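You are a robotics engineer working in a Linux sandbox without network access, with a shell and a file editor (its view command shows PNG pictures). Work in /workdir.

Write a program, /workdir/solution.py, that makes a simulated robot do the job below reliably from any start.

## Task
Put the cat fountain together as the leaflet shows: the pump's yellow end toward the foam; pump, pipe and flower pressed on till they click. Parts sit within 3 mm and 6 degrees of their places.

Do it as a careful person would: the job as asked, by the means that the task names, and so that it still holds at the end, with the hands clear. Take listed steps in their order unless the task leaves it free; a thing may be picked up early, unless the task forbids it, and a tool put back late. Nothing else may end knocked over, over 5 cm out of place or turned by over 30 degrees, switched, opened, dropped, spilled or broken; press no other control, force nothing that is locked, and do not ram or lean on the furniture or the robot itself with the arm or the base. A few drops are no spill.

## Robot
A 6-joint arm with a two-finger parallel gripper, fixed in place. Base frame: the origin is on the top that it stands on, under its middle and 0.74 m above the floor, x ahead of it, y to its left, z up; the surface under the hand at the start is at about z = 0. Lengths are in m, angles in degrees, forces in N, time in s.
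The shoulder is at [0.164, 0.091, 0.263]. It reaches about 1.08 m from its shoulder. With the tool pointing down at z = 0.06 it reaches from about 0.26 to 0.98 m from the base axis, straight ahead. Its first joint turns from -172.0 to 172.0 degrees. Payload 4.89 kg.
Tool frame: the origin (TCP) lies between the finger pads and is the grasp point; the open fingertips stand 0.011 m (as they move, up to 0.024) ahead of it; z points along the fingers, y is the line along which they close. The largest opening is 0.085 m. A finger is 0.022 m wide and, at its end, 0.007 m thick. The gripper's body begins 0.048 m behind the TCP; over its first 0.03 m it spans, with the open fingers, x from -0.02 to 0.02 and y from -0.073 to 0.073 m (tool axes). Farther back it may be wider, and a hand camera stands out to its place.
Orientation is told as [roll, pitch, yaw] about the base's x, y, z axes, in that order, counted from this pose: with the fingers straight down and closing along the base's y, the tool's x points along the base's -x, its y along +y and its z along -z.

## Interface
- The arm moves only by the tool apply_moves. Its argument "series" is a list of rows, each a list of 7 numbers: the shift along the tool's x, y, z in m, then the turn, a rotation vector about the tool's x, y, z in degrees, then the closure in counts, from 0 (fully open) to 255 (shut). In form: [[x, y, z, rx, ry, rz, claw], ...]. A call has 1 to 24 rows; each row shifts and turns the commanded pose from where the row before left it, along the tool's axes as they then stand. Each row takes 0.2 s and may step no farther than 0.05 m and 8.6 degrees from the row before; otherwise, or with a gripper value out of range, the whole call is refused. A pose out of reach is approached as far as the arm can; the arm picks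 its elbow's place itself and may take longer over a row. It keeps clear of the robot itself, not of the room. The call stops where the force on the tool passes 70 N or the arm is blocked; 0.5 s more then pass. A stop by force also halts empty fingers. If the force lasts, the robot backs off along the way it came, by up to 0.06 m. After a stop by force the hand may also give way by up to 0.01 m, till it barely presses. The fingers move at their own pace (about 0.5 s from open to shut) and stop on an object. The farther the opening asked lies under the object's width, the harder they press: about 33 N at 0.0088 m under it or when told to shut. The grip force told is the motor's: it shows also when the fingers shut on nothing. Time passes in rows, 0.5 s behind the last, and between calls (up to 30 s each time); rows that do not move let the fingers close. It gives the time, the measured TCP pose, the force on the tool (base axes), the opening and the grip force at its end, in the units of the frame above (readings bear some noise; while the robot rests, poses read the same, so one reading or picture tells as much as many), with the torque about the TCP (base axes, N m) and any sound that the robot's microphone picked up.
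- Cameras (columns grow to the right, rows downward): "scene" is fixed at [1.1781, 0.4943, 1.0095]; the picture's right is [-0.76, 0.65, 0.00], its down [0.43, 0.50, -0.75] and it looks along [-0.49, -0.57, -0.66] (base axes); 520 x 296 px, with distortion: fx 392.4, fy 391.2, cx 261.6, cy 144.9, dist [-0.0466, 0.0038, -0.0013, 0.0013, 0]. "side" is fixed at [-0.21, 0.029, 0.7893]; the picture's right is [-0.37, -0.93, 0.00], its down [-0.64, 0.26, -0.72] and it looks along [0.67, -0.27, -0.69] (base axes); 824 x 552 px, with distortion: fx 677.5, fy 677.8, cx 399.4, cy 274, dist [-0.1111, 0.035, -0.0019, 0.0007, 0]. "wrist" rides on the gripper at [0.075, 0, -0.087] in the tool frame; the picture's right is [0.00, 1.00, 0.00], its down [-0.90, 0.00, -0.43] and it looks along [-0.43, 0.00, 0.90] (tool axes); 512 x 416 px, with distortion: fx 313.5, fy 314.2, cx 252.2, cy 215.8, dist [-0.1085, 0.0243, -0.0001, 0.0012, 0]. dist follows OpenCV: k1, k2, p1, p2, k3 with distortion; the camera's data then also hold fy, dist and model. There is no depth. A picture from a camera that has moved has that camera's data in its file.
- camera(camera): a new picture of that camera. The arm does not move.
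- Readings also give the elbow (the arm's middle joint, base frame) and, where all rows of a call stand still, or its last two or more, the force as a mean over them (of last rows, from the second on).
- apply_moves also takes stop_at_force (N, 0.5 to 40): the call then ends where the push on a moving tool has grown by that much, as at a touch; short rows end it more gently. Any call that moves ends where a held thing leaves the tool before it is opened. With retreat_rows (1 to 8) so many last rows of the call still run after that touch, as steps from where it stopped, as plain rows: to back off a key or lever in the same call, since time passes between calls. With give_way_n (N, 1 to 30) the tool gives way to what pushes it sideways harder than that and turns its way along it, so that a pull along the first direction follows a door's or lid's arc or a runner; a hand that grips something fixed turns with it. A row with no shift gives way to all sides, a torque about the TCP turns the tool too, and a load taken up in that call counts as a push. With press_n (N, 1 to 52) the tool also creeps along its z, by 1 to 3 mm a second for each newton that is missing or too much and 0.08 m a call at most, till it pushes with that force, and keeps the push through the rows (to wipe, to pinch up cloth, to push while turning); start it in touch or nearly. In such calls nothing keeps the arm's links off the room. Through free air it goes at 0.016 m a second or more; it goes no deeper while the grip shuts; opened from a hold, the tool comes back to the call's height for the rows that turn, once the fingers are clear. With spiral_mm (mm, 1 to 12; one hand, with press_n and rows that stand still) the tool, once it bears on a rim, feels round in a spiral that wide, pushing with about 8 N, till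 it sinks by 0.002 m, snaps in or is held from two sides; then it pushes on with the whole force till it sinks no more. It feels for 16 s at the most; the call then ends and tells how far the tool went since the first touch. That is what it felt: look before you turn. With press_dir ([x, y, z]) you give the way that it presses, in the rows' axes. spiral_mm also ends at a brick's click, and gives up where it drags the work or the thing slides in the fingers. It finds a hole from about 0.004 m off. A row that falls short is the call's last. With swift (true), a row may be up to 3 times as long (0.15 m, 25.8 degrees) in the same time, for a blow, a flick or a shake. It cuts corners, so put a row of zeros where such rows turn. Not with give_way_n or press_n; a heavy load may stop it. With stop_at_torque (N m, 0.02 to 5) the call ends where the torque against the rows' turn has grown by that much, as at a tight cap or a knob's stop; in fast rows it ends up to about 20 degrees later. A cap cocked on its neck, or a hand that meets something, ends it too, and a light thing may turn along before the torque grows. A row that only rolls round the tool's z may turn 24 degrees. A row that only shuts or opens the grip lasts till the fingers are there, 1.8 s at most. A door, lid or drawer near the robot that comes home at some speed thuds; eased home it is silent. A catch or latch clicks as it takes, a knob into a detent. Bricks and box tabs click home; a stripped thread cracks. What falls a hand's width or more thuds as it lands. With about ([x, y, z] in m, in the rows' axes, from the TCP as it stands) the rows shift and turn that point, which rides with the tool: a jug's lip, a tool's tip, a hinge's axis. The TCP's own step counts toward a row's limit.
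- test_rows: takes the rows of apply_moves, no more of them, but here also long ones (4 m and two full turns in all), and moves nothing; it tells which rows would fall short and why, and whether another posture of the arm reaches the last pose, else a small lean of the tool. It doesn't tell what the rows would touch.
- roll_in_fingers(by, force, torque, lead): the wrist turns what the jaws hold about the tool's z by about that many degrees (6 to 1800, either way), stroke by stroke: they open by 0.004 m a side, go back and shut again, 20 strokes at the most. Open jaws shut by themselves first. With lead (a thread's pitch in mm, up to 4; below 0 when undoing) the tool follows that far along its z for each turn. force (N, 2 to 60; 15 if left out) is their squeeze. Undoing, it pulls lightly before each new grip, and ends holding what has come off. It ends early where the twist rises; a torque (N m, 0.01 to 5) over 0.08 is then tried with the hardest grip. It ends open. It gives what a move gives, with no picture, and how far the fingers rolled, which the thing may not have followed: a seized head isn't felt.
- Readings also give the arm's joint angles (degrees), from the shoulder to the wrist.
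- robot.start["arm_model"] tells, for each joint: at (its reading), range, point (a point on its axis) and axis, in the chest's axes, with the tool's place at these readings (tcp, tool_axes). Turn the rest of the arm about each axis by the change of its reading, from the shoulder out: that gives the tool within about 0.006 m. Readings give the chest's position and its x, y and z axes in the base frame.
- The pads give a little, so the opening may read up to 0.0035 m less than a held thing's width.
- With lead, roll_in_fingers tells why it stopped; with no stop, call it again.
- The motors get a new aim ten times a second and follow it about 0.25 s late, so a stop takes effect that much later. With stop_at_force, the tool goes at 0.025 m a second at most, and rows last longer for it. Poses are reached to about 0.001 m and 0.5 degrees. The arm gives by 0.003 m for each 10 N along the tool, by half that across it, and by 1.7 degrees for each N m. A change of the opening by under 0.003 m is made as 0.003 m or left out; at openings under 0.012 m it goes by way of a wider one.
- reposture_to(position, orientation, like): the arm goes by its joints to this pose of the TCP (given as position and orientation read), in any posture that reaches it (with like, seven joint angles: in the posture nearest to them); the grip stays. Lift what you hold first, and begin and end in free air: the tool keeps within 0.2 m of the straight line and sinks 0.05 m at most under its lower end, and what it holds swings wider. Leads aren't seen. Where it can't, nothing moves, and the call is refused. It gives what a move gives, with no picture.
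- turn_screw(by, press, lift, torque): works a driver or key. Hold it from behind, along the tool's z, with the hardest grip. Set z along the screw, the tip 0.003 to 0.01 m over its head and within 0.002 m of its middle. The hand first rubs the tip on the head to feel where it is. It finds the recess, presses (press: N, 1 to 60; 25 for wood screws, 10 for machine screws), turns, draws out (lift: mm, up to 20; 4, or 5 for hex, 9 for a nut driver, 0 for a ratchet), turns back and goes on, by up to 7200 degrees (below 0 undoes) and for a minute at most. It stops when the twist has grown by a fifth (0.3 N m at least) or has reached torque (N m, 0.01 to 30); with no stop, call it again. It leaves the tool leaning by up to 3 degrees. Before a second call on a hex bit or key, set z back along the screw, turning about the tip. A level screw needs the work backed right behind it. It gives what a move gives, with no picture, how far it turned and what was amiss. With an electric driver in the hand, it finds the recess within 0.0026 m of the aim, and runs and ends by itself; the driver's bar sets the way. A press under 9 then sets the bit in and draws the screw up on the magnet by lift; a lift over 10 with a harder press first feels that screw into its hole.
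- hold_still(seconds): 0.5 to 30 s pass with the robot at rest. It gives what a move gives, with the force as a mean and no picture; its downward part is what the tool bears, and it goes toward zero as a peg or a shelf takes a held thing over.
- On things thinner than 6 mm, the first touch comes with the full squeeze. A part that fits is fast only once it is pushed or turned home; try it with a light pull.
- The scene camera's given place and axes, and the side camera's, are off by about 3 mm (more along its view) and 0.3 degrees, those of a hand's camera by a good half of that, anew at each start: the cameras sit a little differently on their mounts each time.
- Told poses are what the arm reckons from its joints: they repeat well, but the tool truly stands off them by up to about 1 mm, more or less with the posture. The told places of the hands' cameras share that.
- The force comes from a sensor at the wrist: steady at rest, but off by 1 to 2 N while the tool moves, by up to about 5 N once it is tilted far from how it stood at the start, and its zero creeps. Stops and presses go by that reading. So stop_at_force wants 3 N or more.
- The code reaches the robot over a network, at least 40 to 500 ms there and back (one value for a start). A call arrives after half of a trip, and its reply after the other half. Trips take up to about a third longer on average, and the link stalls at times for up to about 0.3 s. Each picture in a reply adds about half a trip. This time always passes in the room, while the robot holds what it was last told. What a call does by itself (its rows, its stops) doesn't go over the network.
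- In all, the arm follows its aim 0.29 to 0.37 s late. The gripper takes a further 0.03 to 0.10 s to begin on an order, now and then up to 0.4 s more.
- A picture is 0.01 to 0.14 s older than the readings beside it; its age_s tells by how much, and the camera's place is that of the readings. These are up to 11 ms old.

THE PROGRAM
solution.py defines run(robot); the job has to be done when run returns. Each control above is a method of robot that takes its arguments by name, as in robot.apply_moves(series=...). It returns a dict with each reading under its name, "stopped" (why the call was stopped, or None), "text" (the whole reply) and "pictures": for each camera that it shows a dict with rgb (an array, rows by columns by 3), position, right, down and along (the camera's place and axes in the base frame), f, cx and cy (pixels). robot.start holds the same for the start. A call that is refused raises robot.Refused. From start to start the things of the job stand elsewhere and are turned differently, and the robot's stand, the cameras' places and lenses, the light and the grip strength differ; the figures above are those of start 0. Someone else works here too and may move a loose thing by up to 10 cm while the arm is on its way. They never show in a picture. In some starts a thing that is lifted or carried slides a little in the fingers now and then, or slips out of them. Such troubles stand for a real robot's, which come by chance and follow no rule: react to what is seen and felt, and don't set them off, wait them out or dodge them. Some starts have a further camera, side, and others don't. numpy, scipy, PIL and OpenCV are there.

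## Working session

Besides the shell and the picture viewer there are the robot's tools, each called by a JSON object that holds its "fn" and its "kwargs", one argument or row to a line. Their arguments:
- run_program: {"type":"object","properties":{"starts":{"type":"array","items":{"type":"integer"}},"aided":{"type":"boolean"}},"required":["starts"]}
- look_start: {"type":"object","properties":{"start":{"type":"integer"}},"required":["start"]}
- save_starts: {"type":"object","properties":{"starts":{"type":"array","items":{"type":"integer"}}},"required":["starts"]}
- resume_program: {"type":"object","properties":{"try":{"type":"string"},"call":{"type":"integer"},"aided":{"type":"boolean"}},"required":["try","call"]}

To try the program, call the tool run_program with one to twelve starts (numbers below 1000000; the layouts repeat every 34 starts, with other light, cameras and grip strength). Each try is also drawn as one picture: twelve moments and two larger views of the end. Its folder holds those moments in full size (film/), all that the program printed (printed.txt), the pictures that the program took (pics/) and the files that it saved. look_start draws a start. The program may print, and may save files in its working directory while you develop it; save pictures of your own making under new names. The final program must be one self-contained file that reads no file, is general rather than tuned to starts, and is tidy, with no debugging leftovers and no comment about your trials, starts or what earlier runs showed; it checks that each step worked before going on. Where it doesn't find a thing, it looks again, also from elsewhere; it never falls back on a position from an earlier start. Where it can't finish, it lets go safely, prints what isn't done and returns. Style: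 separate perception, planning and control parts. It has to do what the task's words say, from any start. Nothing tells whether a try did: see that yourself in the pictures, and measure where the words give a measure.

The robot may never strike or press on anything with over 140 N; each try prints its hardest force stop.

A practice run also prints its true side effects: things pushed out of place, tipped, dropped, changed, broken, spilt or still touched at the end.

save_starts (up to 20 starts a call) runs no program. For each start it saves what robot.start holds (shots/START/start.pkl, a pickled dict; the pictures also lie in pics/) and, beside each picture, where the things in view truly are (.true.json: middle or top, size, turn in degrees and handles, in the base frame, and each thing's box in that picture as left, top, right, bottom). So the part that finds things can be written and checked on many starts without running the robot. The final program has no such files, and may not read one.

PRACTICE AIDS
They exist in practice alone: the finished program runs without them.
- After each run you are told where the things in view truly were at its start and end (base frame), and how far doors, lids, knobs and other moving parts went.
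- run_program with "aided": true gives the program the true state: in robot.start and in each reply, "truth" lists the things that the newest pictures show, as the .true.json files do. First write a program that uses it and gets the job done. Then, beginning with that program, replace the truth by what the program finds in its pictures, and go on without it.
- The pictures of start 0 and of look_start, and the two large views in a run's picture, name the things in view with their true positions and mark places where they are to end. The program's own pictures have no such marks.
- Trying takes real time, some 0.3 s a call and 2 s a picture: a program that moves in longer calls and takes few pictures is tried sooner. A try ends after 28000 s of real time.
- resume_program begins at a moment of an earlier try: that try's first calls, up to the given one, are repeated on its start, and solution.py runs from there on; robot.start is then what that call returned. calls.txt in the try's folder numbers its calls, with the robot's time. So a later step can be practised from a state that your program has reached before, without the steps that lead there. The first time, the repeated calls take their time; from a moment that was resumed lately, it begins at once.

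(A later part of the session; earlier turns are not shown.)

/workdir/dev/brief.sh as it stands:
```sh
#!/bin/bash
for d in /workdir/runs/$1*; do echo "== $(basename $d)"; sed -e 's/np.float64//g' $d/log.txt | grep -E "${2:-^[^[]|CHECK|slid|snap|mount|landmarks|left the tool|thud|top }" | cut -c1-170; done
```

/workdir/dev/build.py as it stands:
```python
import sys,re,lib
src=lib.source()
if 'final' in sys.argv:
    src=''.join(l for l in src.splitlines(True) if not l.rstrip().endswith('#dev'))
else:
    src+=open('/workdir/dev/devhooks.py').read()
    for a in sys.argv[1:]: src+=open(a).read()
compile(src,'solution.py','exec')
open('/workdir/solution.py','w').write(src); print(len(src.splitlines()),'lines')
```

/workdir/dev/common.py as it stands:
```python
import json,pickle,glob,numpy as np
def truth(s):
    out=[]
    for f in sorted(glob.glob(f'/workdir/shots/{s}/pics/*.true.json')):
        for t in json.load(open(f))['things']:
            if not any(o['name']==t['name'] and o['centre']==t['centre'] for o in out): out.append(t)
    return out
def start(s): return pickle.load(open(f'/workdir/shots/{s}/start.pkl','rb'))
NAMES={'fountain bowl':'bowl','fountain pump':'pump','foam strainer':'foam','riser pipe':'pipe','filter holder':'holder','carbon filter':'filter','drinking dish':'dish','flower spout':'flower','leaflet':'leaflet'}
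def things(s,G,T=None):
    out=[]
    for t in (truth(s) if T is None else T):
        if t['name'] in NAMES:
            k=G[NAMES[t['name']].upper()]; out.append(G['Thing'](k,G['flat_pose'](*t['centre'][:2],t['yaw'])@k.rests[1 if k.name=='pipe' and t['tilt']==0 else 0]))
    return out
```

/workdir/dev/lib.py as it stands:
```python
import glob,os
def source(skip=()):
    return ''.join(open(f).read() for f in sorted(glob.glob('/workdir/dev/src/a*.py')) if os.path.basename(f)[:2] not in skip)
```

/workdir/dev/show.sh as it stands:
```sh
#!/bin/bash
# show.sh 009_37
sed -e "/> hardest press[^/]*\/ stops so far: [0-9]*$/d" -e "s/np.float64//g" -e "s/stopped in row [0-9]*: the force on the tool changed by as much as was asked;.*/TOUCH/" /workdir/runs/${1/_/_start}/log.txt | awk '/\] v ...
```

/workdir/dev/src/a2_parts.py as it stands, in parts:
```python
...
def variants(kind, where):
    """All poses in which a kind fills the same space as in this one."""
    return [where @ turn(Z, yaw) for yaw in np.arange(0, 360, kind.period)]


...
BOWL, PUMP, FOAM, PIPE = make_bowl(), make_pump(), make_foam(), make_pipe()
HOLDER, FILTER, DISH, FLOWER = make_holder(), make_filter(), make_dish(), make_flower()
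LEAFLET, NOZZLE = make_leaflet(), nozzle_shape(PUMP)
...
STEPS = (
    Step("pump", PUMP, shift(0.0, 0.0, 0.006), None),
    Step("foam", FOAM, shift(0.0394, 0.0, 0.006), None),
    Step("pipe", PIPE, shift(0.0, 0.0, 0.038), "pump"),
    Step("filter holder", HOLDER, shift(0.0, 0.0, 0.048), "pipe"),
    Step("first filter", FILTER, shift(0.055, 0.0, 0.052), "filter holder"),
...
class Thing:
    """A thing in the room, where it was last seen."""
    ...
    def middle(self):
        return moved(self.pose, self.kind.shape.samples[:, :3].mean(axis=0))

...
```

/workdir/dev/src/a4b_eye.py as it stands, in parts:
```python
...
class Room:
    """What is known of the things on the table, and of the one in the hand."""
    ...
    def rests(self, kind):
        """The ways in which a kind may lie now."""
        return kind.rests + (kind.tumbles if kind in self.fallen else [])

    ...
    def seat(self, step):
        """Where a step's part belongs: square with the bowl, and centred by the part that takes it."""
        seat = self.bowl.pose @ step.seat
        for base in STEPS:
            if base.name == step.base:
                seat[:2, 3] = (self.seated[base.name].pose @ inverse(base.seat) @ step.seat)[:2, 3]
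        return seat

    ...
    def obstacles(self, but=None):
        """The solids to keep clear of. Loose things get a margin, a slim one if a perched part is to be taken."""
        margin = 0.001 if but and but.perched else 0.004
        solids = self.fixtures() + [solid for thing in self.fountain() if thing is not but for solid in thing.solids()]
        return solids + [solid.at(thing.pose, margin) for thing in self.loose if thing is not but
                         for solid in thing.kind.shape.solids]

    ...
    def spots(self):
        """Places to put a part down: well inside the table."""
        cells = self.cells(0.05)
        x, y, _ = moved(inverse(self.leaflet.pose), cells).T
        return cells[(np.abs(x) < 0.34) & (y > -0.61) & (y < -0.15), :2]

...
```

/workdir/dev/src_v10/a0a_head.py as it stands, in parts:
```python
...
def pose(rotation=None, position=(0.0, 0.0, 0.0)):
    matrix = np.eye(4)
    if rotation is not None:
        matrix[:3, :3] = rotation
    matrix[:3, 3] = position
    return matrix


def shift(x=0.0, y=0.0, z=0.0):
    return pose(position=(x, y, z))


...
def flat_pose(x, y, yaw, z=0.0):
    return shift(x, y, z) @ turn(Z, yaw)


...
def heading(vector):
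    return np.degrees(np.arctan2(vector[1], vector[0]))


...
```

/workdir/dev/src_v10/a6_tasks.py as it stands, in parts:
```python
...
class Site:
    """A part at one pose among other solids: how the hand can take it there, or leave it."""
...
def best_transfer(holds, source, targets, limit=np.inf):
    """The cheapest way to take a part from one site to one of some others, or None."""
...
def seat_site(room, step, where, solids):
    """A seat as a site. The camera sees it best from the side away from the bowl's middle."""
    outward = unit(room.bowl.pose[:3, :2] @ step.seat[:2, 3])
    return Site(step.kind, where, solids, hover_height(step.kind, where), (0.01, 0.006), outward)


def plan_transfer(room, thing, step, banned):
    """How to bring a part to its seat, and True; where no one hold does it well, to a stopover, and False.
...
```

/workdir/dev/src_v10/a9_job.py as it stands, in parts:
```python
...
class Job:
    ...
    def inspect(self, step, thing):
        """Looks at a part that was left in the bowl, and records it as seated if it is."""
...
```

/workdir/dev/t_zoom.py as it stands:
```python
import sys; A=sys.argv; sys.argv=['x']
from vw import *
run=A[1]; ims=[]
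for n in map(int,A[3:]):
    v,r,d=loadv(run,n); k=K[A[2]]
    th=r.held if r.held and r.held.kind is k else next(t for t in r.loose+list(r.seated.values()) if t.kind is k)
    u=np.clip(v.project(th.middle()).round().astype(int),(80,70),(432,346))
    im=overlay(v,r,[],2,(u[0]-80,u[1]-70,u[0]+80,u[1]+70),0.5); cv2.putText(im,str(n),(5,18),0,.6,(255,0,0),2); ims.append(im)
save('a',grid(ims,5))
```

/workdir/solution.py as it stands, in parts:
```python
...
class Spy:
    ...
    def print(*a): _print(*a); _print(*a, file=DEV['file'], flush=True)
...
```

{"fn": "run_program", "kwargs": {
  "starts": [60,70,81],
  "aided": true
}}

```text
start 60: the program ran to its end; ended at 409 s after 137 calls; force stops 0; side effects: none; picture: runs/044_start60/film.png
truly, at the start (base frame, m): fountain bowl middle [0.557, -0.133, 0.035], turned -15.0 degrees; foam strainer middle [0.77, -0.213, 0.014], turned -28.0 degrees; filter holder middle [0.286, -0.225, 0.015], turned -81.0 degrees; carbon filter middle [0.561, -0.295, 0.008], turned 62.0 degrees; carbon filter middle [0.157, -0.423, 0.008], turned -128.0 degrees; drinking dish middle [0.807, -0.34, 0.017], turned 6.0 degrees; fountain pump middle [0.847, -0.485, 0.02], turned -118.0 degrees; riser pipe middle [0.242, -0.067, 0.038], turned -168.0 degrees; flower spout middle [0.135, -0.3, 0.014], turned -109.0 degrees; long oak board middle [-0.02, -0.37, 0.008], turned 179.0 degrees; leaflet middle [0.543, -0.542, 0.133], turned -179.0 degrees
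truly, at the end (base frame, m): fountain bowl middle [0.557, -0.133, 0.035], turned -15.0 degrees; foam strainer middle [0.77, -0.213, 0.014], turned -28.0 degrees; filter holder middle [0.286, -0.225, 0.015], turned -81.0 degrees; carbon filter middle [0.561, -0.295, 0.008], turned 62.0 degrees; carbon filter middle [0.157, -0.423, 0.008], turned -128.0 degrees; drinking dish middle [0.807, -0.34, 0.017], turned 6.0 degrees; fountain pump middle [0.557, -0.133, 0.026], turned -14.0 degrees; riser pipe middle [0.242, -0.067, 0.038], turned -168.0 degrees; flower spout middle [0.135, -0.3, 0.014], turned -109.0 degrees; leaflet middle [0.543, -0.542, 0.133], turned -179.0 degrees
pump: stress drop
recovered pump after 148
pump: stress drop
pump: the part is not where it was seen
recovered pump after 86
ABORTED

start 70: the program ran to its end; ended at 382 s after 156 calls; force stops 0; side effects: none; picture: runs/044_start70/film.png
truly, at the start (base frame, m): fountain bowl middle [0.36, -0.399, 0.035], turned 10.0 degrees; foam strainer middle [0.45, -0.007, 0.014], turned 66.0 degrees; filter holder middle [0.152, -0.649, 0.015], turned 46.0 degrees; carbon filter middle [0.32, -0.602, 0.008], turned -172.0 degrees; carbon filter middle [0.497, -0.63, 0.008], turned 4.0 degrees; drinking dish middle [0.418, -0.169, 0.017], turned 163.0 degrees; fountain pump middle [0.161, -0.327, 0.02], turned -63.0 degrees; riser pipe middle [0.351, -0.728, 0.011], turned 25.0 degrees; flower spout middle [0.458, -0.758, 0.014], turned 130.0 degrees
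truly, at the end (base frame, m): fountain bowl middle [0.359, -0.399, 0.035], turned 10.0 degrees; foam strainer middle [0.45, -0.007, 0.014], turned 66.0 degrees; filter holder middle [0.152, -0.649, 0.015], turned 46.0 degrees; carbon filter middle [0.32, -0.602, 0.008], turned -172.0 degrees; carbon filter middle [0.497, -0.63, 0.008], turned 4.0 degrees; drinking dish middle [0.418, -0.169, 0.017], turned 163.0 degrees; fountain pump middle [0.359, -0.399, 0.026], turned 10.0 degrees; riser pipe middle [0.351, -0.728, 0.011], turned 25.0 degrees; flower spout middle [0.458, -0.758, 0.014], turned 130.0 degrees; leaflet middle [0.649, -0.503, 0.133], turned -95.0 degrees
pump: stress drop
recovered pump after 159
pump: stress drop
recovered pump after 104
ABORTED

start 81: the program ran to its end; ended at 269 s after 104 calls; force stops 0; side effects: none; picture: runs/044_start81/film.png
truly, at the start (base frame, m): fountain bowl middle [0.413, 0.066, 0.035], turned 3.0 degrees; foam strainer middle [0.165, 0.252, 0.014], turned 32.0 degrees; filter holder middle [0.717, 0.144, 0.015], turned 11.0 degrees; carbon filter middle [0.611, 0.456, 0.008], turned 48.0 degrees; carbon filter middle [0.848, 0.399, 0.008], turned 7.0 degrees; drinking dish middle [0.33, 0.28, 0.017], turned -3.0 degrees; fountain pump middle [0.135, 0.611, 0.02], turned 0.0 degrees; riser pipe middle [0.68, 0.265, 0.011], turned -177.0 degrees; flower spout middle [0.502, 0.358, 0.014], turned -143.0 degrees
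truly, at the end (base frame, m): fountain bowl middle [0.413, 0.066, 0.035], turned 3.0 degrees; foam strainer middle [0.165, 0.252, 0.014], turned 32.0 degrees; filter holder middle [0.717, 0.144, 0.015], turned 11.0 degrees; carbon filter middle [0.611, 0.456, 0.008], turned 48.0 degrees; carbon filter middle [0.848, 0.399, 0.008], turned 7.0 degrees; drinking dish middle [0.33, 0.28, 0.017], turned -3.0 degrees; fountain pump middle [0.413, 0.066, 0.026], turned 3.0 degrees; riser pipe middle [0.68, 0.265, 0.011], turned -177.0 degrees; flower spout middle [0.502, 0.358, 0.014], turned -143.0 degrees
pump: stress drop
recovered pump after 48
pump: the part has slipped on the way
then: the part has left the fingers
pump: the part has slipped on the way
then: the part has left the fingers
ABORTED
```

```bash
cd /workdir/dev; ./brief.sh 044 "^[^[]|DROP p|fallen|nozzle|PLAN|CHECK|examined" | cut -c1-150
```

```text
== 044_start60
[100] PLAN pump True 0.63 10.0 10.0
[125] DROP plan {'pump': 'tt'}
[135] DROP pump t [0.63 0.06 0.05] 77.18 from bowl [0.02 0.2 ]
pump: stress drop
[201] fallen pump [(0.43, 90), (0.13, 90), (0.09, 90), (0.09, 0), (0.07, 151), (0.07, 90), (0.05, 180)] -18.7,-7.5,-96 askew 0.43 0.57 0.63
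[201] nozzle 0.56 0.12
[201] PLAN pump False 2.41 55.0 35.0
[262] fallen pump [(0.34, 0), (0.19, 159), (0.17, 151), (0.17, 90), (0.16, 180), (0.16, 151), (0.15, 151)] 0.1,1.0,-1 askew 0.34 1.03 1.8
[262] PLAN pump True 0.01 0.02 0.0
recovered pump after 148
[292] DROP pump t [ 0.64 -0.    0.05] 68.73 from bowl [0.05 0.15]
pump: stress drop
[321] fallen pump [(0.48, 0), (0.34, 151), (0.3, 90), (0.25, 180), (0.25, 151), (0.24, 151), (0.18, 159)] -0.3,0.2,-0 askew 0.48 0.98 0.32
[321] PLAN pump True 0.1 0.04 0.0
pump: the part is not where it was seen
[362] fallen pump [(0.5, 0), (0.31, 151), (0.3, 90), (0.28, 90), (0.24, 180), (0.24, 151), (0.23, 180)] -0.0,0.4,0 askew 0.5 0.78 1.14
[362] PLAN pump True 0.36 0.03 0.0
recovered pump after 86
[409] CHECK pump [-0.41 -0.03  0.  ] [0.   0.   0.19] 0.7 [-0.27  0.69 -0.75] [ 1.43 -1.04 -0.03] 0.72 True
ABORTED
== 044_start70
[44] PLAN pump True 0.09 5.0 5.0
[66] DROP plan {'pump': 'tt'}
[72] DROP pump t [ 0.11 -0.43  0.1 ] 81.74 from bowl [-0.26  0.01]
pump: stress drop
[95] fallen pump [(0.65, 151), (0.4, 151), (0.38, 0), (0.32, 90), (0.3, 180), (0.29, 90), (0.27, 159)] 9.0,-5.1,-1 askew 0.68 0.93 2.73
[95] PLAN pump False 5.79 51.75 45.0
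[154] fallen pump [(0.44, 90), (0.43, 90), (0.19, 90), (0.14, 0), (0.13, 0), (0.12, 180), (0.12, 159)] -11.1,-5.9,-180 askew 0.44 0.12 0.56
[154] nozzle 0.08 0.5
[154] PLAN pump False 2.45 60.01 30.0
[212] fallen pump [(0.73, 0), (0.59, 90), (0.43, 151), (0.4, 151), (0.39, 151), (0.38, 90), (0.34, 180)] -0.4,0.1,-1 askew 0.74 0.53 1.15
[212] PLAN pump True 0.52 10.0 10.0
recovered pump after 159
[242] DROP pump t [ 0.1  -0.49  0.06] 71.25 from bowl [-0.27 -0.04]
pump: stress drop
[270] fallen pump [(0.7, 90), (0.37, 0), (0.36, 0), (0.33, 90), (0.3, 180), (0.28, 159), (0.27, 151)] 2.6,20.2,-90 askew 0.72 0.74 1.84
[270] nozzle 0.59 0.09
[270] PLAN pump False 3.19 55.01 35.0
[329] fallen pump [(0.69, 0), (0.34, 159), (0.29, 159), (0.28, 180), (0.28, 90), (0.27, 180), (0.25, 159)] -0.4,0.3,-0 askew 0.69 0.31 1.37
[329] PLAN pump True 0.49 15.0 15.0
recovered pump after 104
[382] CHECK pump [-0.23 -0.01  0.  ] [ 0.    0.   -0.14] 0.62 [ 1.37  1.36 -1.13] [ 2.7  -2.29  0.51] 0.68 True
ABORTED
== 044_start81
[54] PLAN pump True 0.1 0.01 0.0
[75] DROP plan {'pump': 'tt'}
[81] DROP pump t [0.31 0.42 0.07] 68.92 from bowl [-0.09  0.36]
pump: stress drop
[111] fallen pump [(0.63, 0), (0.32, 180), (0.31, 90), (0.3, 90), (0.28, 151), (0.27, 90), (0.26, 90)] -0.2,0.9,0 askew 0.63 0.78 1.77
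[111] PLAN pump True 0.11 0.02 0.0
recovered pump after 48
pump: the part has slipped on the way
then: the part has left the fingers
[165] fallen pump [(0.54, 0), (0.4, 90), (0.38, 90), (0.32, 90), (0.31, 90), (0.29, 180), (0.28, 180)] 0.1,0.6,-1 askew 0.6 1.0 3.95
[165] PLAN pump True 0.02 0.03 0.0
pump: the part has slipped on the way
then: the part has left the fingers
[220] fallen pump [(0.58, 0), (0.57, 0), (0.41, 90), (0.31, 90), (0.3, 151), (0.3, 90), (0.29, 180)] -0.1,0.7,-1 askew 0.61 1.15 3.76
[220] PLAN pump True 0.02 0.03 0.0
[268] CHECK pump [0.19 0.29 0.  ] [ 0.    0.   -0.24] 0.61 [ 4.16 -0.51 -0.87] [-1.5  -9.   -0.25] 0.68 True
ABORTED
```

```bash
cd /workdir/dev; ./show.sh 044_60 | grep -E "^(v[0-9]+ )?\[(3[0-9][0-9])\]|pump:" | cut -c1-170 | head -40
```

```text
pump: stress drop
pump: stress drop
v34 [300] leaflet [0. 0. 0.] 0.66 397
[300] lying holder 0.64 -0.3,0.5,0 1.38
[300] lying filter 0.43 0.7,2.8,-0 1.78
[300] fountain [-0.84  0.09 -0.1  -0.41] 0.67 635 0.2,1.0,0
[300] spot [('pump', 0.76, '-0.5,0.9,-0'), ('pump', 0.56, '1.1,2.6,-1'), ('pump', 0.53, '-13.5,6.0,-91'), ('pump', 0.41, '-12.3,5.3,-87'), ('pump', 0.39, '-5.1,3.0,7'), (
[300] missing [] 0.13
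v35 [307] lying pump 0.72 -0.3,0.2,-0 0.77
[307] fountain [ 0.33 -0.22 -0.12 -0.23] 0.69 542 0.5,0.7,0
v36 [312] lying pump 0.1 7.9,-5.4,23 9.93
[312] fountain [ 0.07  0.12  0.15 -0.12] 0.72 356 0.6,0.8,0
v37 [321] lying pump 0.74 0.8,0.7,-0 1.27
[321] fallen pump [(0.48, 0), (0.34, 151), (0.3, 90), (0.25, 180), (0.25, 151), (0.24, 151), (0.18, 159)] -0.3,0.2,-0 askew 0.48 0.98 0.32
[321] PLAN pump True 0.1 0.04 0.0
v38 [337] lying pump 0.12 0.1,1.3,0 1.15
pump: the part is not where it was seen
v39 [341] lying holder 0.65 0.6,0.8,0 0.97
[341] lying filter 0.53 0.3,1.3,0 1.54
[341] fountain [ 0.02  0.48 -0.07 -0.32] 0.71 586 0.7,1.3,0
[341] spot [('pump', 0.77, '-0.1,1.0,-0'), ('pump', 0.58, '-13.2,5.7,-91'), ('pump', 0.55, '1.7,1.4,0'), ('pump', 0.44, '-4.2,2.6,3'), ('pump', 0.43, '7.7,-0.9,1'), ('pum
[341] missing [] 0.13
v40 [348] lying pump 0.73 -0.2,0.6,-0 0.37
[348] fountain [ 0.03 -0.34  0.04 -0.16] 0.71 543 0.7,1.0,0
v41 [353] lying pump 0.03 -0.0,1.1,1 0.49
[353] fountain [-0.06 -0.23  0.03 -0.11] 0.73 351 0.5,0.7,0
v42 [362] lying pump 0.72 0.1,0.2,0 0.57
[362] fallen pump [(0.5, 0), (0.31, 151), (0.3, 90), (0.28, 90), (0.24, 180), (0.24, 151), (0.23, 180)] -0.0,0.4,0 askew 0.5 0.78 1.14
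[362] PLAN pump True 0.36 0.03 0.0
v43 [371] lying pump 0.72 -0.2,0.6,0 0.31
v44 [374] lying pump 0.68 -0.3,0.4,0 0.28
[380] gripped 0.04 0.04 32.4
v45 [383] held pump fast [-0.02  0.2  -0.07] [-0.02  0.38  0.01] [0.81 0.82 0.81 0.79 0.79]
v46 [388] held pump fast [-0.05  0.08 -0.11] [ 0.01  0.32 -0.04] [0.83 0.83 0.83 0.81 0.79]
[388] fountain [ 0.52  0.29 -0.03  0.1 ] 0.78 359 1.1,0.9,0
v47 [392] held pump fast [-0.08  0.08 -0.07] [-0.01  0.35 -0.09] [0.78 0.79 0.78 0.77 0.77]
[392] fountain [ 0.07 -0.25  0.08  0.14] 0.65 173 1.1,0.6,1
[397]    > TOUCH
[397] touch pump [-0.3  -0.11  1.  ] [0.09 0.01 0.08] [-0.9 -0.2  1.8] True
[398] push [-1.9 -0.1  6. ] 0.2
```

```bash
cd /workdir/dev; python3 t_zoom.py 044_60 pump 33 35 36 38 41 43
```

```text
(no output)
```

View /workdir/dev/a.png

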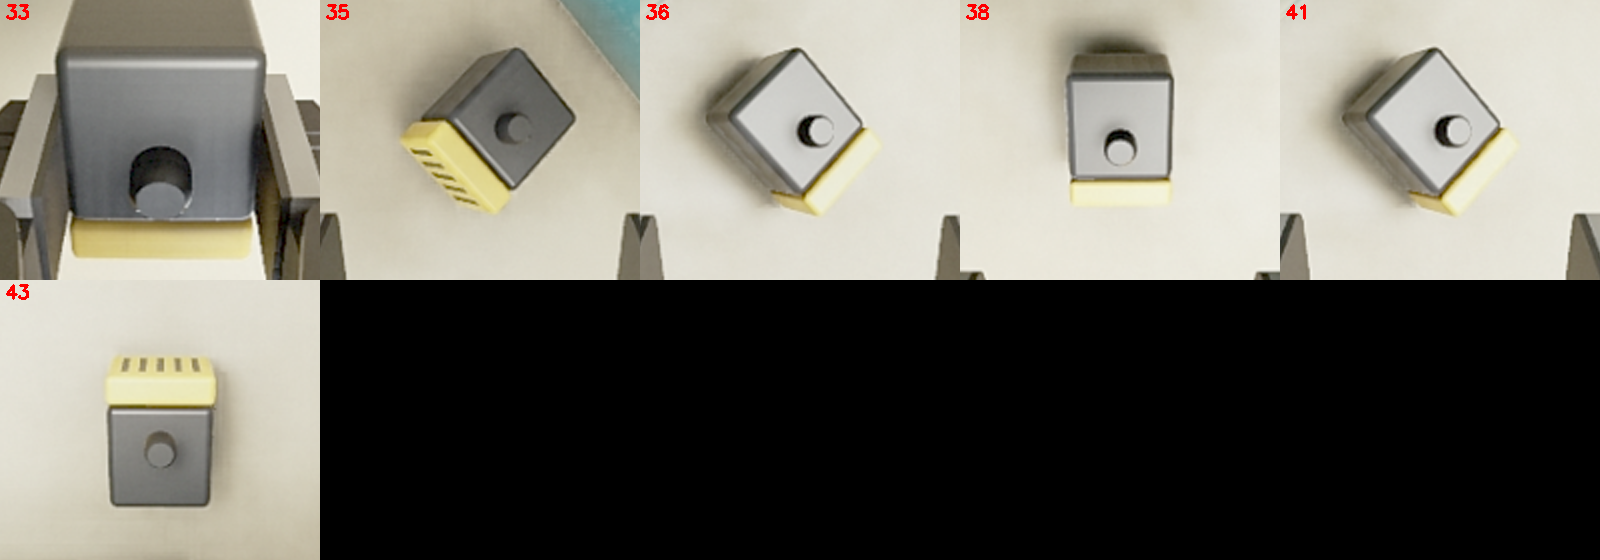

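```bash
cd /workdir/dev; cp -r src src_v11; python3 build.py final; cd ..; awk 'length>120{print FILENAME": "FNR": "length}' solution.py; grep -nE "#dev|log\(|off_truth|DEV|truth|open\(|pickle|TODO|start [0-9]|run [0-9]" solution.py; python3 -m pyflakes solution.py 2>&1 | head; python3 - <<'EOF'
import ast,re,collections
src=open('/workdir/solution.py').read(); tree=ast.parse(src)
names=collections.Counter(re.findall(r'[A-Za-z_]\w*',src))
for n in ast.walk(tree):
    if isinstance(n,(ast.FunctionDef,ast.ClassDef)) and names[n.name]<2 and not n.name.startswith('__'): print('unused def',n.name)
    if isinstance(n,ast.Name) and isinstance(n.ctx,ast.Store) and names[n.id]<2: print('unused name',n.id,n.lineno)
    if isinstance(n,ast.Attribute) and isinstance(n.ctx,ast.Store) and names[n.attr]<2: print('unused attr',n.attr,n.lineno)
# locals / args never read
for f in ast.walk(tree):
    if isinstance(f,ast.FunctionDef):
        st={n.id for n in ast.walk(f) if isinstance(n,ast.Name) and isinstance(n.ctx,ast.Store)}|{a.arg for a in f.args.args}
        ld={n.id for n in ast.walk(f) if isinstance(n,ast.Name) and isinstance(n.ctx,ast.Load)}
        for x in st-ld-{'_','self','cls'}: print('never read',f.name,x)
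EOF
grep -nE "^\s*$" solution.py | awk -F: 'NR>2&&$1==p+1&&p==pp+1{print "3 blanks at",$1}{pp=p;p=$1}'; tail -c 200 solution.py | cat -A | tail -3; grep -n "#" solution.py | grep -v "====" | cut -c1-150
```

```text
2379 lines
619:    logs = np.log(cv2.GaussianBlur(rgb, (0, 0), 0.7) + 6)
657:    logs = np.log(cv2.GaussianBlur(rgb, (0, 0), 0.7) + 20)
python3.13: No module named pyflakes
unused def run
    job.finish()$
    undone = [step.name for step in STEPS if step.name not in job.done]$
    print("Not done: " + ", ".join(undone) if undone else "The fountain is put together.")$
25:# Geometry
146:# Hand model
185:# Part models
219:        self.turned = turned  # it looks alike from all sides, and has soft edges
306:# A way to hold a part: the tool's pose in the part's frame, the part's width there,
307:# and how much less it is liked than the best way.
341:    period: float                                # the turn about z after which it is the same
344:    tumbles: list = field(default_factory=list)  # further rest poses, which it may take if it falls
345:    entry: float = 0.0                           # height over its seat at which it can first touch
346:    pushes: tuple = (4.0, 9.0)                   # the forces with which it is fed in
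347:    fair_cost: float = 1.3                       # a dearer hold is worth a stopover
348:    knob: float = 0.0                            # height at which a part that clicks is pressed on
350:    plain: float = 0.35                          # the score from which it counts as seen
473:    for colour, up in ((GREY, SIDES[:4]), (DIM, SIDES[4:])):  # upright steel mirrors the table
539:    shape.prism(circle(0.004), 0.0208, 0.0208, foot=1.0, radius=0.007, tone=DARKER, weight=2.75)  # the domed middle
542:    shape.paint(YELLOW, ((-0.005, 0.005), (-0.005, 0.005), [0.0]), up=[-Z])  # the stem is a yellowish green
570:# The leaflet's steps: each part, its seat in the bowl's frame, and the earlier step that takes it.
590:    perched: bool = False  # it lies on or against another thing
604:# Perception: pictures and edge fitting
640:    glaring = ramp(blue, 0.08, 0.14) * ramp(light, 0.35, 0.05)  # black plastic that mirrors a lamp
729:# A shape in a view: place(x) is its pose in the camera's frame for the unknowns x,
730:# and the blockers are solids in that frame which may stand in the way.
824:# Perception: finding things
960:# Perception: the record of the room
971:        self.berth = 0.012  # the extra distance that is kept from the leaflet
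1050:        footprint += 0.003 * unit(thing.middle()[:2] - footprint)  # it may touch another
1229:    accounts = (((0.001, 0.0007, 0.0004, 0.3, 0.6, 0.6), 9.0, 0.0),      # held fast
1230:                ((0.0007, 0.0007, 0.0004, 0.3, 4.0, 0.6), 24.0, swing),  # swung about the line of the jaws
1231:                ((0.0007, 0.0007, 0.0004, 0.3, 0.6, 5.0), 20.0, 0.06),   # twisted about the vertical
1232:                ((0.0007, 0.0007, 0.005, 0.4, 1.0, 4.0), 30.0, 0.07),    # sagged under its weight
1233:                ((0.004, 0.001, 0.005, 1.5, 8.0, 4.0), 30.0, 0.15))      # pushed askew
1303:# Planning: the arm and the room
1475:# Planning: holds, stopovers and viewpoints
1510:        self.banned = []  # tool poses that have failed
1743:# Control: the arm
1831:# Control: looking
1834:CLEAR = 0.13  # the margin by which a sighting's score leaves no doubt
2032:# Control: the job
2035:# Where a part is tried over its seat, one after the other: x, y and yaw.
2051:        self.grasp = None      # the tool in the held part's frame, as last known for sure
2052:        self.origin = None     # where the part in work was last on the table
2053:        self.banned = []       # tool poses at which taking or leaving a part has failed
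2129:    # Taking a part
2199:    # Putting it down
2271:        self.check_hold()  # a large part swings in the fingers where its edge catches
2339:    # After a setback
```

{"fn": "run_program", "kwargs": {
  "starts": [132]
}}

```text
start 132: the program ran to its end; ended at 1428 s after 798 calls; force stops 0; side effects: none; picture: runs/045_start132/film.png
truly, at the start (base frame, m): fountain bowl middle [0.554, -0.161, 0.035], turned 171.0 degrees; foam strainer middle [0.883, -0.555, 0.014], turned 138.0 degrees; filter holder middle [0.213, -0.294, 0.015], turned 171.0 degrees; carbon filter middle [0.363, -0.461, 0.008], turned 160.0 degrees; carbon filter middle [0.2, -0.421, 0.008], turned 90.0 degrees; drinking dish middle [0.739, -0.424, 0.017], turned -86.0 degrees; fountain pump middle [0.886, -0.452, 0.02], turned -129.0 degrees; riser pipe middle [0.376, -0.121, 0.011], turned -164.0 degrees; flower spout middle [0.234, -0.515, 0.014], turned 107.0 degrees
truly, at the end (base frame, m): fountain bowl middle [0.554, -0.161, 0.035], turned 171.0 degrees; foam strainer middle [0.515, -0.155, 0.02], turned 170.0 degrees; filter holder middle [0.213, -0.294, 0.015], turned 171.0 degrees; carbon filter middle [0.363, -0.461, 0.008], turned 160.0 degrees; carbon filter middle [0.2, -0.421, 0.008], turned 90.0 degrees; drinking dish middle [0.739, -0.424, 0.017], turned -86.0 degrees; fountain pump middle [0.554, -0.161, 0.026], turned 171.0 degrees; riser pipe middle [0.517, -0.302, 0.01], turned -85.0 degrees; flower spout middle [0.234, -0.515, 0.014], turned 107.0 degrees; leaflet middle [0.502, -0.655, 0.133], turned 179.0 degrees
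pump: the part has slipped on the way
then: the part has left the fingers
pipe: the part does not come to lie as it should
pipe: the part does not come to lie as it should
pipe: the part does not come to lie as it should
pipe: the part does not come to lie as it should
pipe: the part does not come to lie as it should
pipe: the part does not come to lie as it should
pipe: the part does not come to lie as it should
pipe: the part does not come to lie as it should
pipe: the part does not come to lie as it should
pipe: the part has slipped on the way
then: the part has left the fingers
pipe: the part does not come to lie as it should
pipe: the part does not come to lie as it should
Stopped: gave up on the pipe
Not done: pipe, filter holder, first filter, second filter, dish, flower
```

View /workdir/runs/045_start132/film.png

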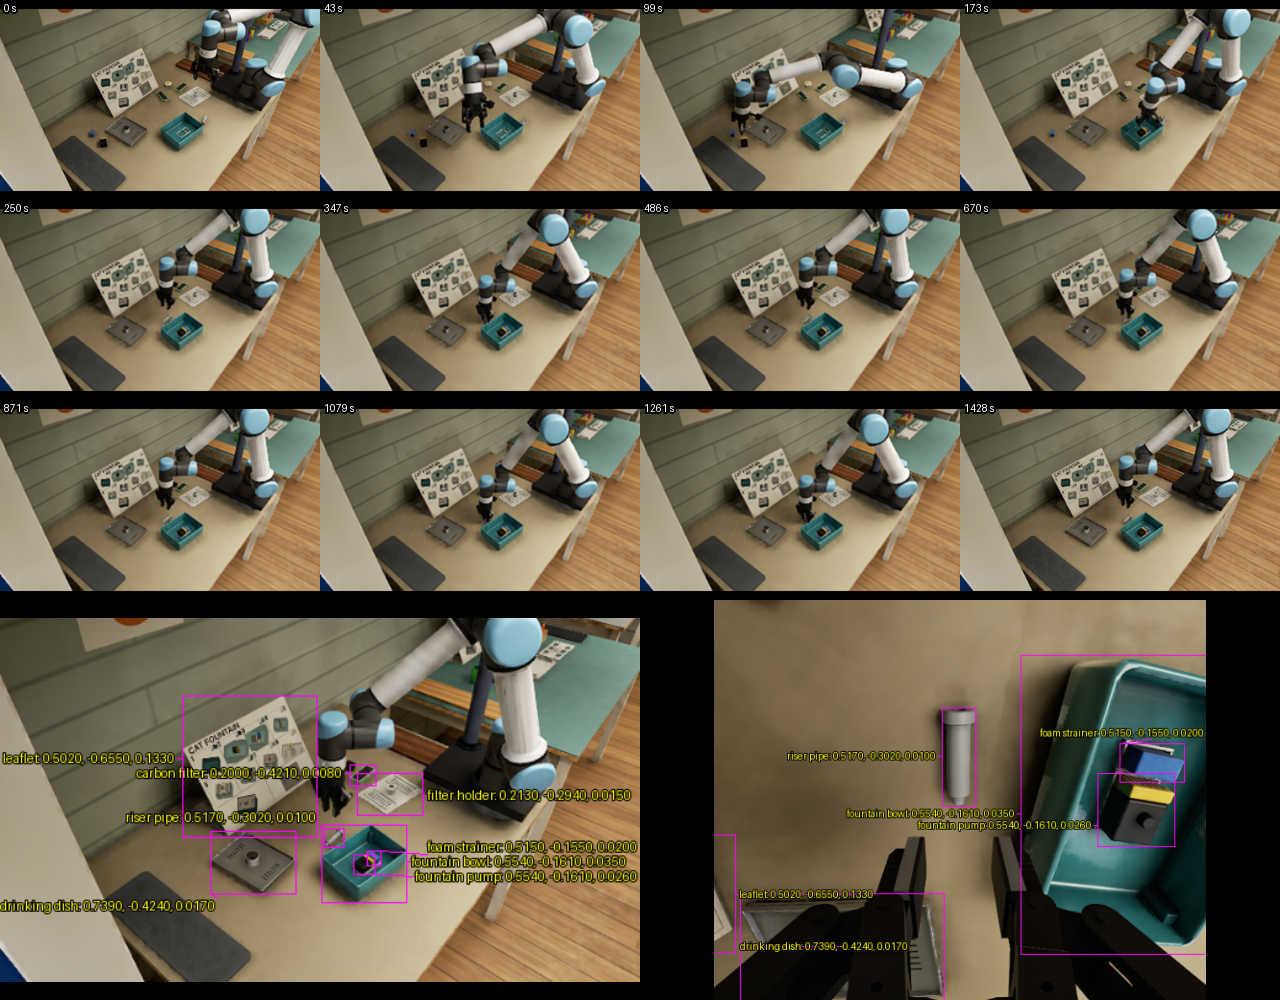

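```bash
cd /workdir/runs/045_start132; ls | head; ls pics | wc -l; ls pics | sed -n '1,12p'; sed -n '95,150p' calls.txt | cut -c1-150
```

```text
calls.txt
film
film.png
pics
printed.txt
solution.py
442
000_scene.json
000_scene.png
000_side.json
000_side.png
000_wrist.json
000_wrist.png
003_wrist.json
003_wrist.png
006_wrist.json
006_wrist.png
009_wrist.json
009_wrist.png
95 225.1 s apply_moves
96 226.3 s apply_moves
97 228.6 s apply_moves
98 228.7 s camera
99 234.9 s apply_moves
100 236.3 s apply_moves
101 236.5 s camera
102 238.1 s apply_moves
103 240.8 s apply_moves
104 242.0 s apply_moves
105 243.6 s apply_moves
106 249.6 s apply_moves
107 249.8 s camera
108 252.2 s apply_moves
109 252.3 s camera
110 254.1 s apply_moves
111 256.6 s apply_moves
112 257.8 s apply_moves
113 260.0 s apply_moves
114 260.2 s camera
115 262.0 s apply_moves
116 262.2 s camera
117 263.6 s apply_moves
118 266.1 s apply_moves
119 267.4 s apply_moves
120 269.0 s apply_moves
121 275.8 s apply_moves
122 276.0 s camera
123 278.4 s apply_moves
124 278.6 s camera
125 280.6 s apply_moves
126 282.8 s apply_moves
127 284.0 s apply_moves
128 286.1 s apply_moves
129 286.2 s camera
130 288.0 s apply_moves
131 288.2 s camera
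132 289.9 s apply_moves
133 292.2 s apply_moves
134 293.4 s apply_moves
135 295.1 s apply_moves
136 302.4 s apply_moves
137 302.6 s camera
138 305.2 s apply_moves
139 305.3 s camera
140 307.2 s apply_moves
141 309.7 s apply_moves
142 310.9 s apply_moves
143 313.1 s apply_moves
144 313.3 s camera
145 315.1 s apply_moves
146 315.3 s camera
147 316.7 s apply_moves
148 319.0 s apply_moves
149 320.3 s apply_moves
150 321.9 s apply_moves
```

```bash
cd /workdir/dev; cat > t_132.py <<'EOF'
import sys,time; sys.argv=['x']
from vw import *
def room132():
    r=Room(Thing(BOWL,flat_pose(0.554,-0.161,171)),Thing(LEAFLET,flat_pose(0.502,-0.655,179)))
    for s in STEPS[:2]: r.seated[s.name]=Thing(s.kind,r.bowl.pose@s.seat)
    r.loose=[Thing(HOLDER,flat_pose(0.213,-0.294,171)),Thing(FILTER,flat_pose(0.363,-0.461,160)),Thing(FILTER,flat_pose(0.2,-0.421,90)),Thing(DISH,flat_pose(0.739,-0.424,-86)),Thing(FLOWER,flat_pose(0.234,-0.515,107))]
    return r
if __name__=='__main__':
  for yaw in (-85,95):
    r=room132(); p=Thing(PIPE,flat_pose(0.517,-0.302,yaw)@PIPE.rests[0]); r.loose.append(p)
    for i in range(4):
        t0=time.time(); solids=r.obstacles(p)
        src=Site(PIPE,p.pose,solids); seats=[seat_site(r,STEPS[2],w,solids) for w in variants(PIPE,r.seat(STEPS[2]))]
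        d=best_transfer(PIPE.holds,src,seats)
        t,direct=plan_transfer(r,p,STEPS[2],[])
        print(yaw,'at',p.middle().round(3),round(heading(p.pose[:2,2])),'direct cost',d and round(d.cost,2),'->',direct,round(t.cost,2),t.target[:3,3].round(3),round(heading(t.target[:2,2])),round(time.time()-t0,1))
        if direct: break
        p.pose=t.target
EOF
python3 t_132.py; python3 - <<'EOF'
import cv2,numpy as np,glob
fs=sorted(glob.glob('/workdir/runs/045_start132/pics/*_wrist.png'))
fs=[f for f in fs if 96<=int(f.split('/')[-1].split('_')[0])<=176]
ims=[]
for f in fs[:20]:
    im=cv2.resize(cv2.imread(f),None,fx=.62,fy=.62); cv2.putText(im,f.split('/')[-1][:3],(4,16),0,.6,(0,255,255),2); ims.append(im)
while len(ims)%5: ims.append(0*ims[0])
cv2.imwrite('a.png',np.vstack([np.hstack(ims[i:i+5]) for i in range(0,len(ims),5)]))
EOF
```

```text
-85 at [ 0.52 -0.29  0.01] -85 direct cost 2.55 -> True 2.55 [ 0.55 -0.16  0.04] 0 1.1
95 at [ 0.52 -0.31  0.01] 95 direct cost None -> False 0.3 [ 0.52 -0.32  0.01] -90 6.8
95 at [ 0.52 -0.34  0.01] -90 direct cost 2.58 -> True 2.58 [ 0.55 -0.16  0.04] 0 1.1
```

View /workdir/dev/a.png

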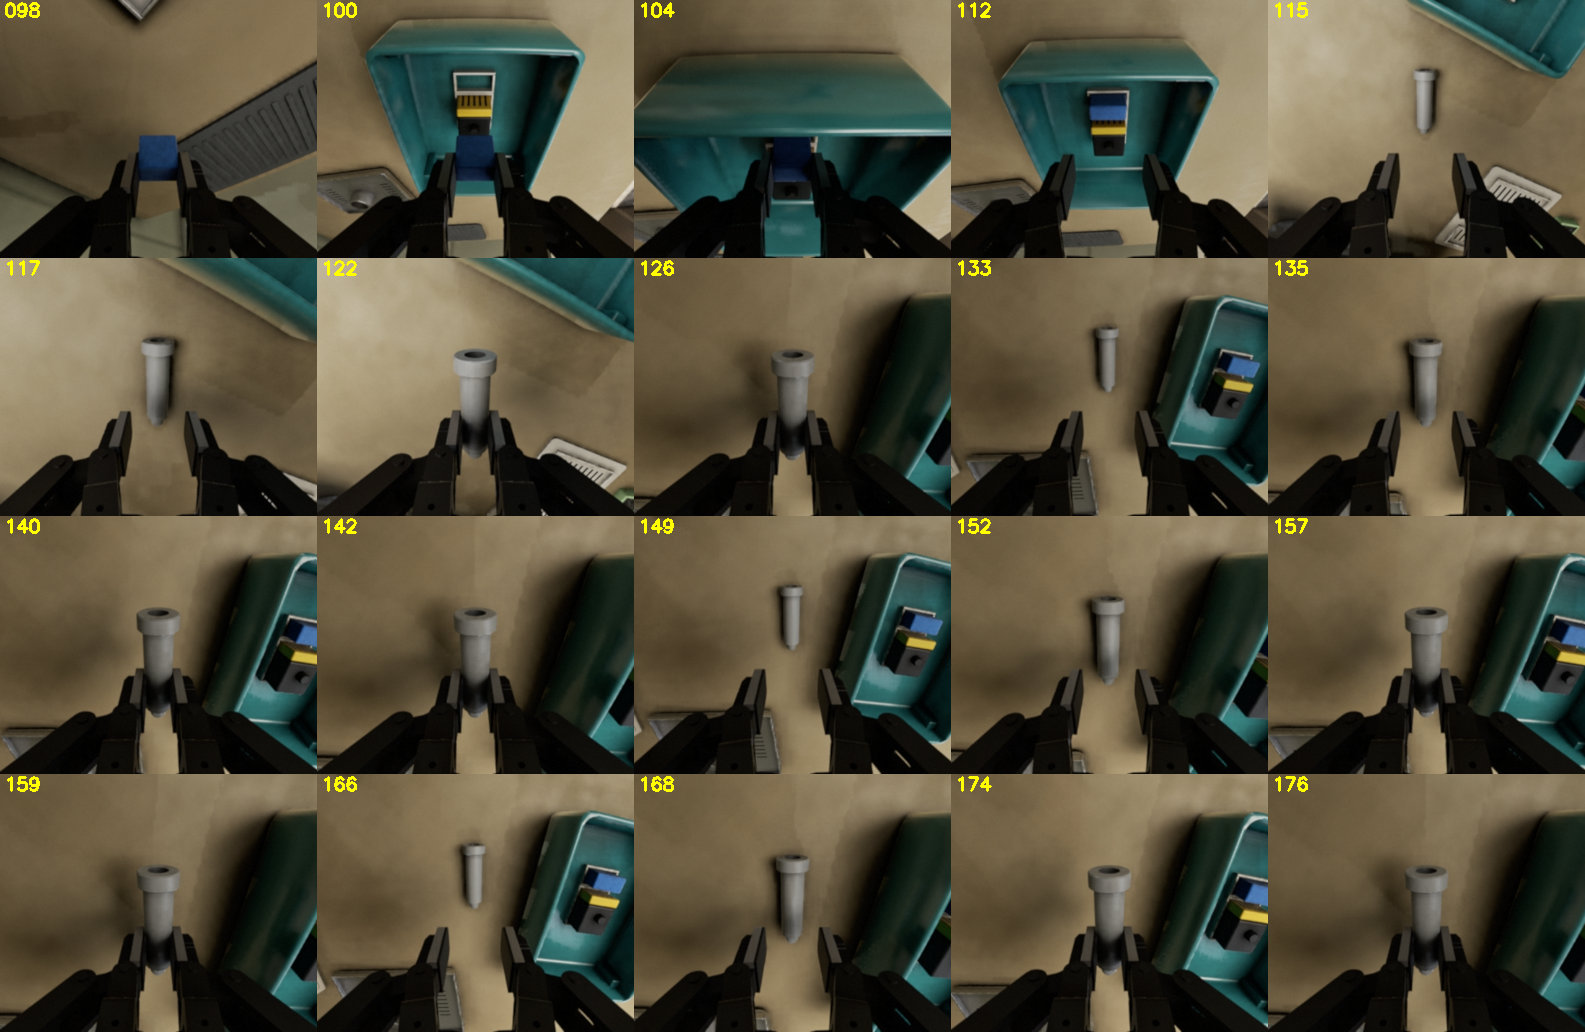

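```bash
cd /workdir/dev; sed -i 's/for yaw in (-85,95):/for yaw,xy in ((0,(0.517,-0.302)),(5,(0.517,-0.302)),(-30,(0.376,-0.121)),(-74,(0.376,-0.121))):/; s/flat_pose(0.517,-0.302,yaw)/flat_pose(*xy,yaw)/' t_132.py; python3 t_132.py
```

```text
0 at [ 0.51 -0.3   0.01] 0 direct cost 3.71 -> False 0.0 [ 0.48 -0.3   0.01] 0 4.9
0 at [ 0.51 -0.3   0.01] 0 direct cost 3.43 -> True 3.43 [ 0.55 -0.16  0.04] 0 1.2
5 at [ 0.51 -0.3   0.01] 5 direct cost 4.16 -> False 0.01 [ 0.48 -0.3   0.01] 0 7.9
5 at [ 0.51 -0.3   0.01] 0 direct cost 3.43 -> True 3.43 [ 0.55 -0.16  0.04] 0 1.4
-30 at [ 0.37 -0.12  0.01] -30 direct cost None -> False 0.04 [ 0.48 -0.3   0.01] 0 4.7
-30 at [ 0.51 -0.3   0.01] 0 direct cost 3.43 -> True 3.43 [ 0.55 -0.16  0.04] 0 1.4
-74 at [ 0.37 -0.11  0.01] -74 direct cost 3.81 -> False 0.09 [ 0.48 -0.3   0.01] 0 4.7
-74 at [ 0.51 -0.3   0.01] 0 direct cost 3.43 -> True 3.43 [ 0.55 -0.16  0.04] 0 1.3
```

```bash
cd /workdir/dev; cat > t_132b.py <<'EOF'
from t_132 import *
import inspect
new='stops' in inspect.signature(plan_transfer).parameters
rng=np.random.default_rng(int(__import__('os').environ.get('S',0)))
for k in range(4):
    r=room132(); r.leaflet.pose=r.leaflet.pose@flat_pose(*rng.normal(0,0.003,2),rng.normal(0,0.3))
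    p=Thing(PIPE,flat_pose(0.376,-0.121,-74)@PIPE.rests[0]); r.loose.append(p); out=[]; stops=[]
    for i in range(3):
        t,direct=plan_transfer(r,p,STEPS[2],[],*([stops] if new else []))
        out.append((direct,round(float(t.cost),2),tuple(map(float,t.target[:2,3].round(3)))))
        if direct: break
        p.pose=t.target; stops.append(t.target)
    print(out,flush=True)
EOF
nproc; for s in 0 1 2; do S=$s OMP_NUM_THREADS=1 python3 t_132b.py & done; wait; cat t_plan.py; cat par.sh
```

```text
2
[(False, 0.06, (0.435, -0.334)), (True, 2.54, (0.554, -0.161))]
[(False, 0.09, (0.479, -0.305)), (True, 3.43, (0.554, -0.161))]
[(False, 0.09, (0.479, -0.308)), (True, 3.14, (0.554, -0.161))]
[(False, 0.06, (0.44, -0.341)), (True, 2.54, (0.554, -0.161))]
[(False, 0.09, (0.48, -0.304)), (True, 3.43, (0.554, -0.161))]
[(False, 0.09, (0.484, -0.308)), (True, 3.38, (0.554, -0.161))]
[(False, 0.09, (0.481, -0.308)), (True, 3.38, (0.554, -0.161))]
[(False, 0.09, (0.478, -0.308)), (True, 3.14, (0.554, -0.161))]
[(False, 0.09, (0.482, -0.307)), (True, 3.43, (0.554, -0.161))]
[(False, 0.09, (0.483, -0.308)), (True, 3.38, (0.554, -0.161))]
[(False, 0.06, (0.439, -0.334)), (True, 2.54, (0.554, -0.161))]
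[(False, 0.09, (0.479, -0.305)), (True, 3.43, (0.554, -0.161))]
import lib,sys; A=sys.argv; exec(lib.source()); log=lambda *a:None
from common import *
import time,pickle
L=pickle.load(open('leaflets.pkl','rb')); mode=A[1]; rng=np.random.default_rng(int(A[2]))
for s in (map(int,A[3:]) if len(A)>3 else range(34)):
    rng=np.random.default_rng([int(A[2]),s])
    T=[t for t in things(s,globals()) if t.kind is not LEAFLET]; bowl=[t for t in T if t.kind is BOWL][0]
    room=Room(bowl,Thing(LEAFLET,L[s])); room.loose=[t for t in T if t is not bowl]; out=[]; t0=time.time()
    d=start(s); T0=pose(Rotation.from_euler('xyz',d['orientation'],degrees=True).as_matrix(),d['position'])@POINTING_DOWN
    for st in STEPS:
        th=[t for t in room.loose if t.kind is st.kind][0]; o=st.kind.name+':'
        if mode=='tumble' and th.kind.tumbles:
            i=rng.integers(len(th.kind.tumbles)); th.pose=flat_pose(*th.pose[:2,3],rng.uniform(0,360))@th.kind.tumbles[i]; o+=f't{i} '
        if mode=='move':
            room.loose.remove(th)
            for _ in range(100):
                a=rng.uniform(0,6.28); p=shift(*(rng.uniform(.04,.1)*np.array([np.cos(a),np.sin(a)]),)[0]); c=shift(*th.pose[:2,3])
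                w=p@c@turn(Z,rng.uniform(-25,25))@inverse(c)@th.pose; pts=moved(w,outline_points(th.kind))*(1,1,0)+.003*Z
                if Bodies(STAND+room.obstacles()).gap(np.c_[pts,np.zeros(len(pts))])>.012 and (inverse(room.leaflet.pose)@w)[1,3]>-.62: th.pose=w; break
            room.loose.append(th)
        if mode!='tumble' or th.kind.tumbles:
          for _ in range(4):
            tr,final=plan_transfer(room,th,st,[])
            if tr is None:
                src=Site(th.kind,th.pose,room.obstacles(th)); pts=moved(th.pose,outline_points(th.kind)); pts=np.c_[pts,np.zeros(len(pts))]
                near=sorted((round(Bodies(x.solids()).gap(pts)*1e3),x.kind.name) for x in room.loose+[bowl,room.leaflet] if x is not th)[:2]
                o+=f'NONE[takers {sum(bool(src.grip(h)) for h in th.kind.holds)} at {th.pose[:2,3].round(2)} stand {Bodies(STAND).gap(pts)*1e3:.0f} {near}]'; break
            a,b=th.pose@tr.hold.tool,tr.target@tr.hold.tool
            r0=free_space(room,tr.opening).route(T0,a@shift(z=-BACK_OFF))
            room.loose.remove(th); room.held,room.hold=th,tr.hold; sp=free_space(room,0); up=plan_lift(sp,a,None)[-1]
            r=sp.route(up,(plan_peek(sp,th.kind,raised(tr.target,hover_height(th.kind,tr.target)),tr.hold) if final else lifted(b)))
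            room.held=None; room.loose.append(th)
            if tr.cost>(0.8 if th.kind is not PIPE else 3.6) or not final or r is None or r0 is None: o+=f"{tr.cost:.1f}({tilt(a):.0f}/{tilt(b):.0f})"+('' if r else 'NOROUTE')+('' if r0 else 'NOROUTE0')
            if final: break
            o+='>>'; th.pose=tr.target
        if o[-1]!=':': out.append(o)
        room.loose.remove(th); room.seated[st.name]=Thing(st.kind,bowl.pose@st.seat)
    print(s,' '.join(out),round(time.time()-t0),flush=True)
#!/bin/bash
s=$1; shift
OMP_NUM_THREADS=1 python3 $s 02 "$@" > h1.txt 2>&1 &
OMP_NUM_THREADS=1 python3 $s 12 "$@" > h2.txt 2>&1; wait; cat h1.txt h2.txt
```

```bash
cd /workdir/dev; cat > t_132c.py <<'EOF'
from t_132 import *
import inspect
new='stops' in inspect.signature(plan_transfer).parameters
r=room132(); sp=r.spots(); s=sp[np.argmin(np.linalg.norm(sp-(0.517,-0.302),axis=1))]
r.leaflet.pose=shift(*((0.517,-0.302)-s))@r.leaflet.pose; print('leaflet shifted by',(0.517,-0.302)-s)
p=Thing(PIPE,flat_pose(0.376,-0.121,-74)@PIPE.rests[0]); r.loose.append(p); stops=[]
for i in range(4):
    t,direct=plan_transfer(r,p,STEPS[2],[],*([stops] if new else []))
    print(direct,round(float(t.cost),2),t.target[:2,3].round(3),end=' ')
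    if direct: break
    p.pose=t.target; stops.append(t.target); solids=r.obstacles(p)
    seats=[seat_site(r,STEPS[2],w,solids) for w in variants(PIPE,r.seat(STEPS[2]))]
    print('onward: foreseen',round(best_transfer(PIPE.holds,Site(PIPE,p.pose,solids,spares=(0.012,0.007)),seats).cost,2),'then rated',round(best_transfer(PIPE.holds,Site(PIPE,p.pose,solids),seats).cost,2))
EOF
python3 t_132c.py
```

```text
leaflet shifted by [-0.  0.]
False 0.06 [ 0.43 -0.33] onward: foreseen 2.54 then rated 2.54
True 2.54 [ 0.55 -0.16] 
```

```bash
cd /workdir/dev; sed -i 's/p=Thing(PIPE,flat_pose(0.376,-0.121,-74)@PIPE.rests\[0\])/p=Thing(PIPE,flat_pose(0.517,-0.302,0)@PIPE.rests[0])/' t_132c.py; python3 t_132c.py
```

```text
leaflet shifted by [-0.  0.]
False 0.06 [ 0.5  -0.32] onward: foreseen 2.54 then rated 2.54
True 2.54 [ 0.55 -0.16] 
```

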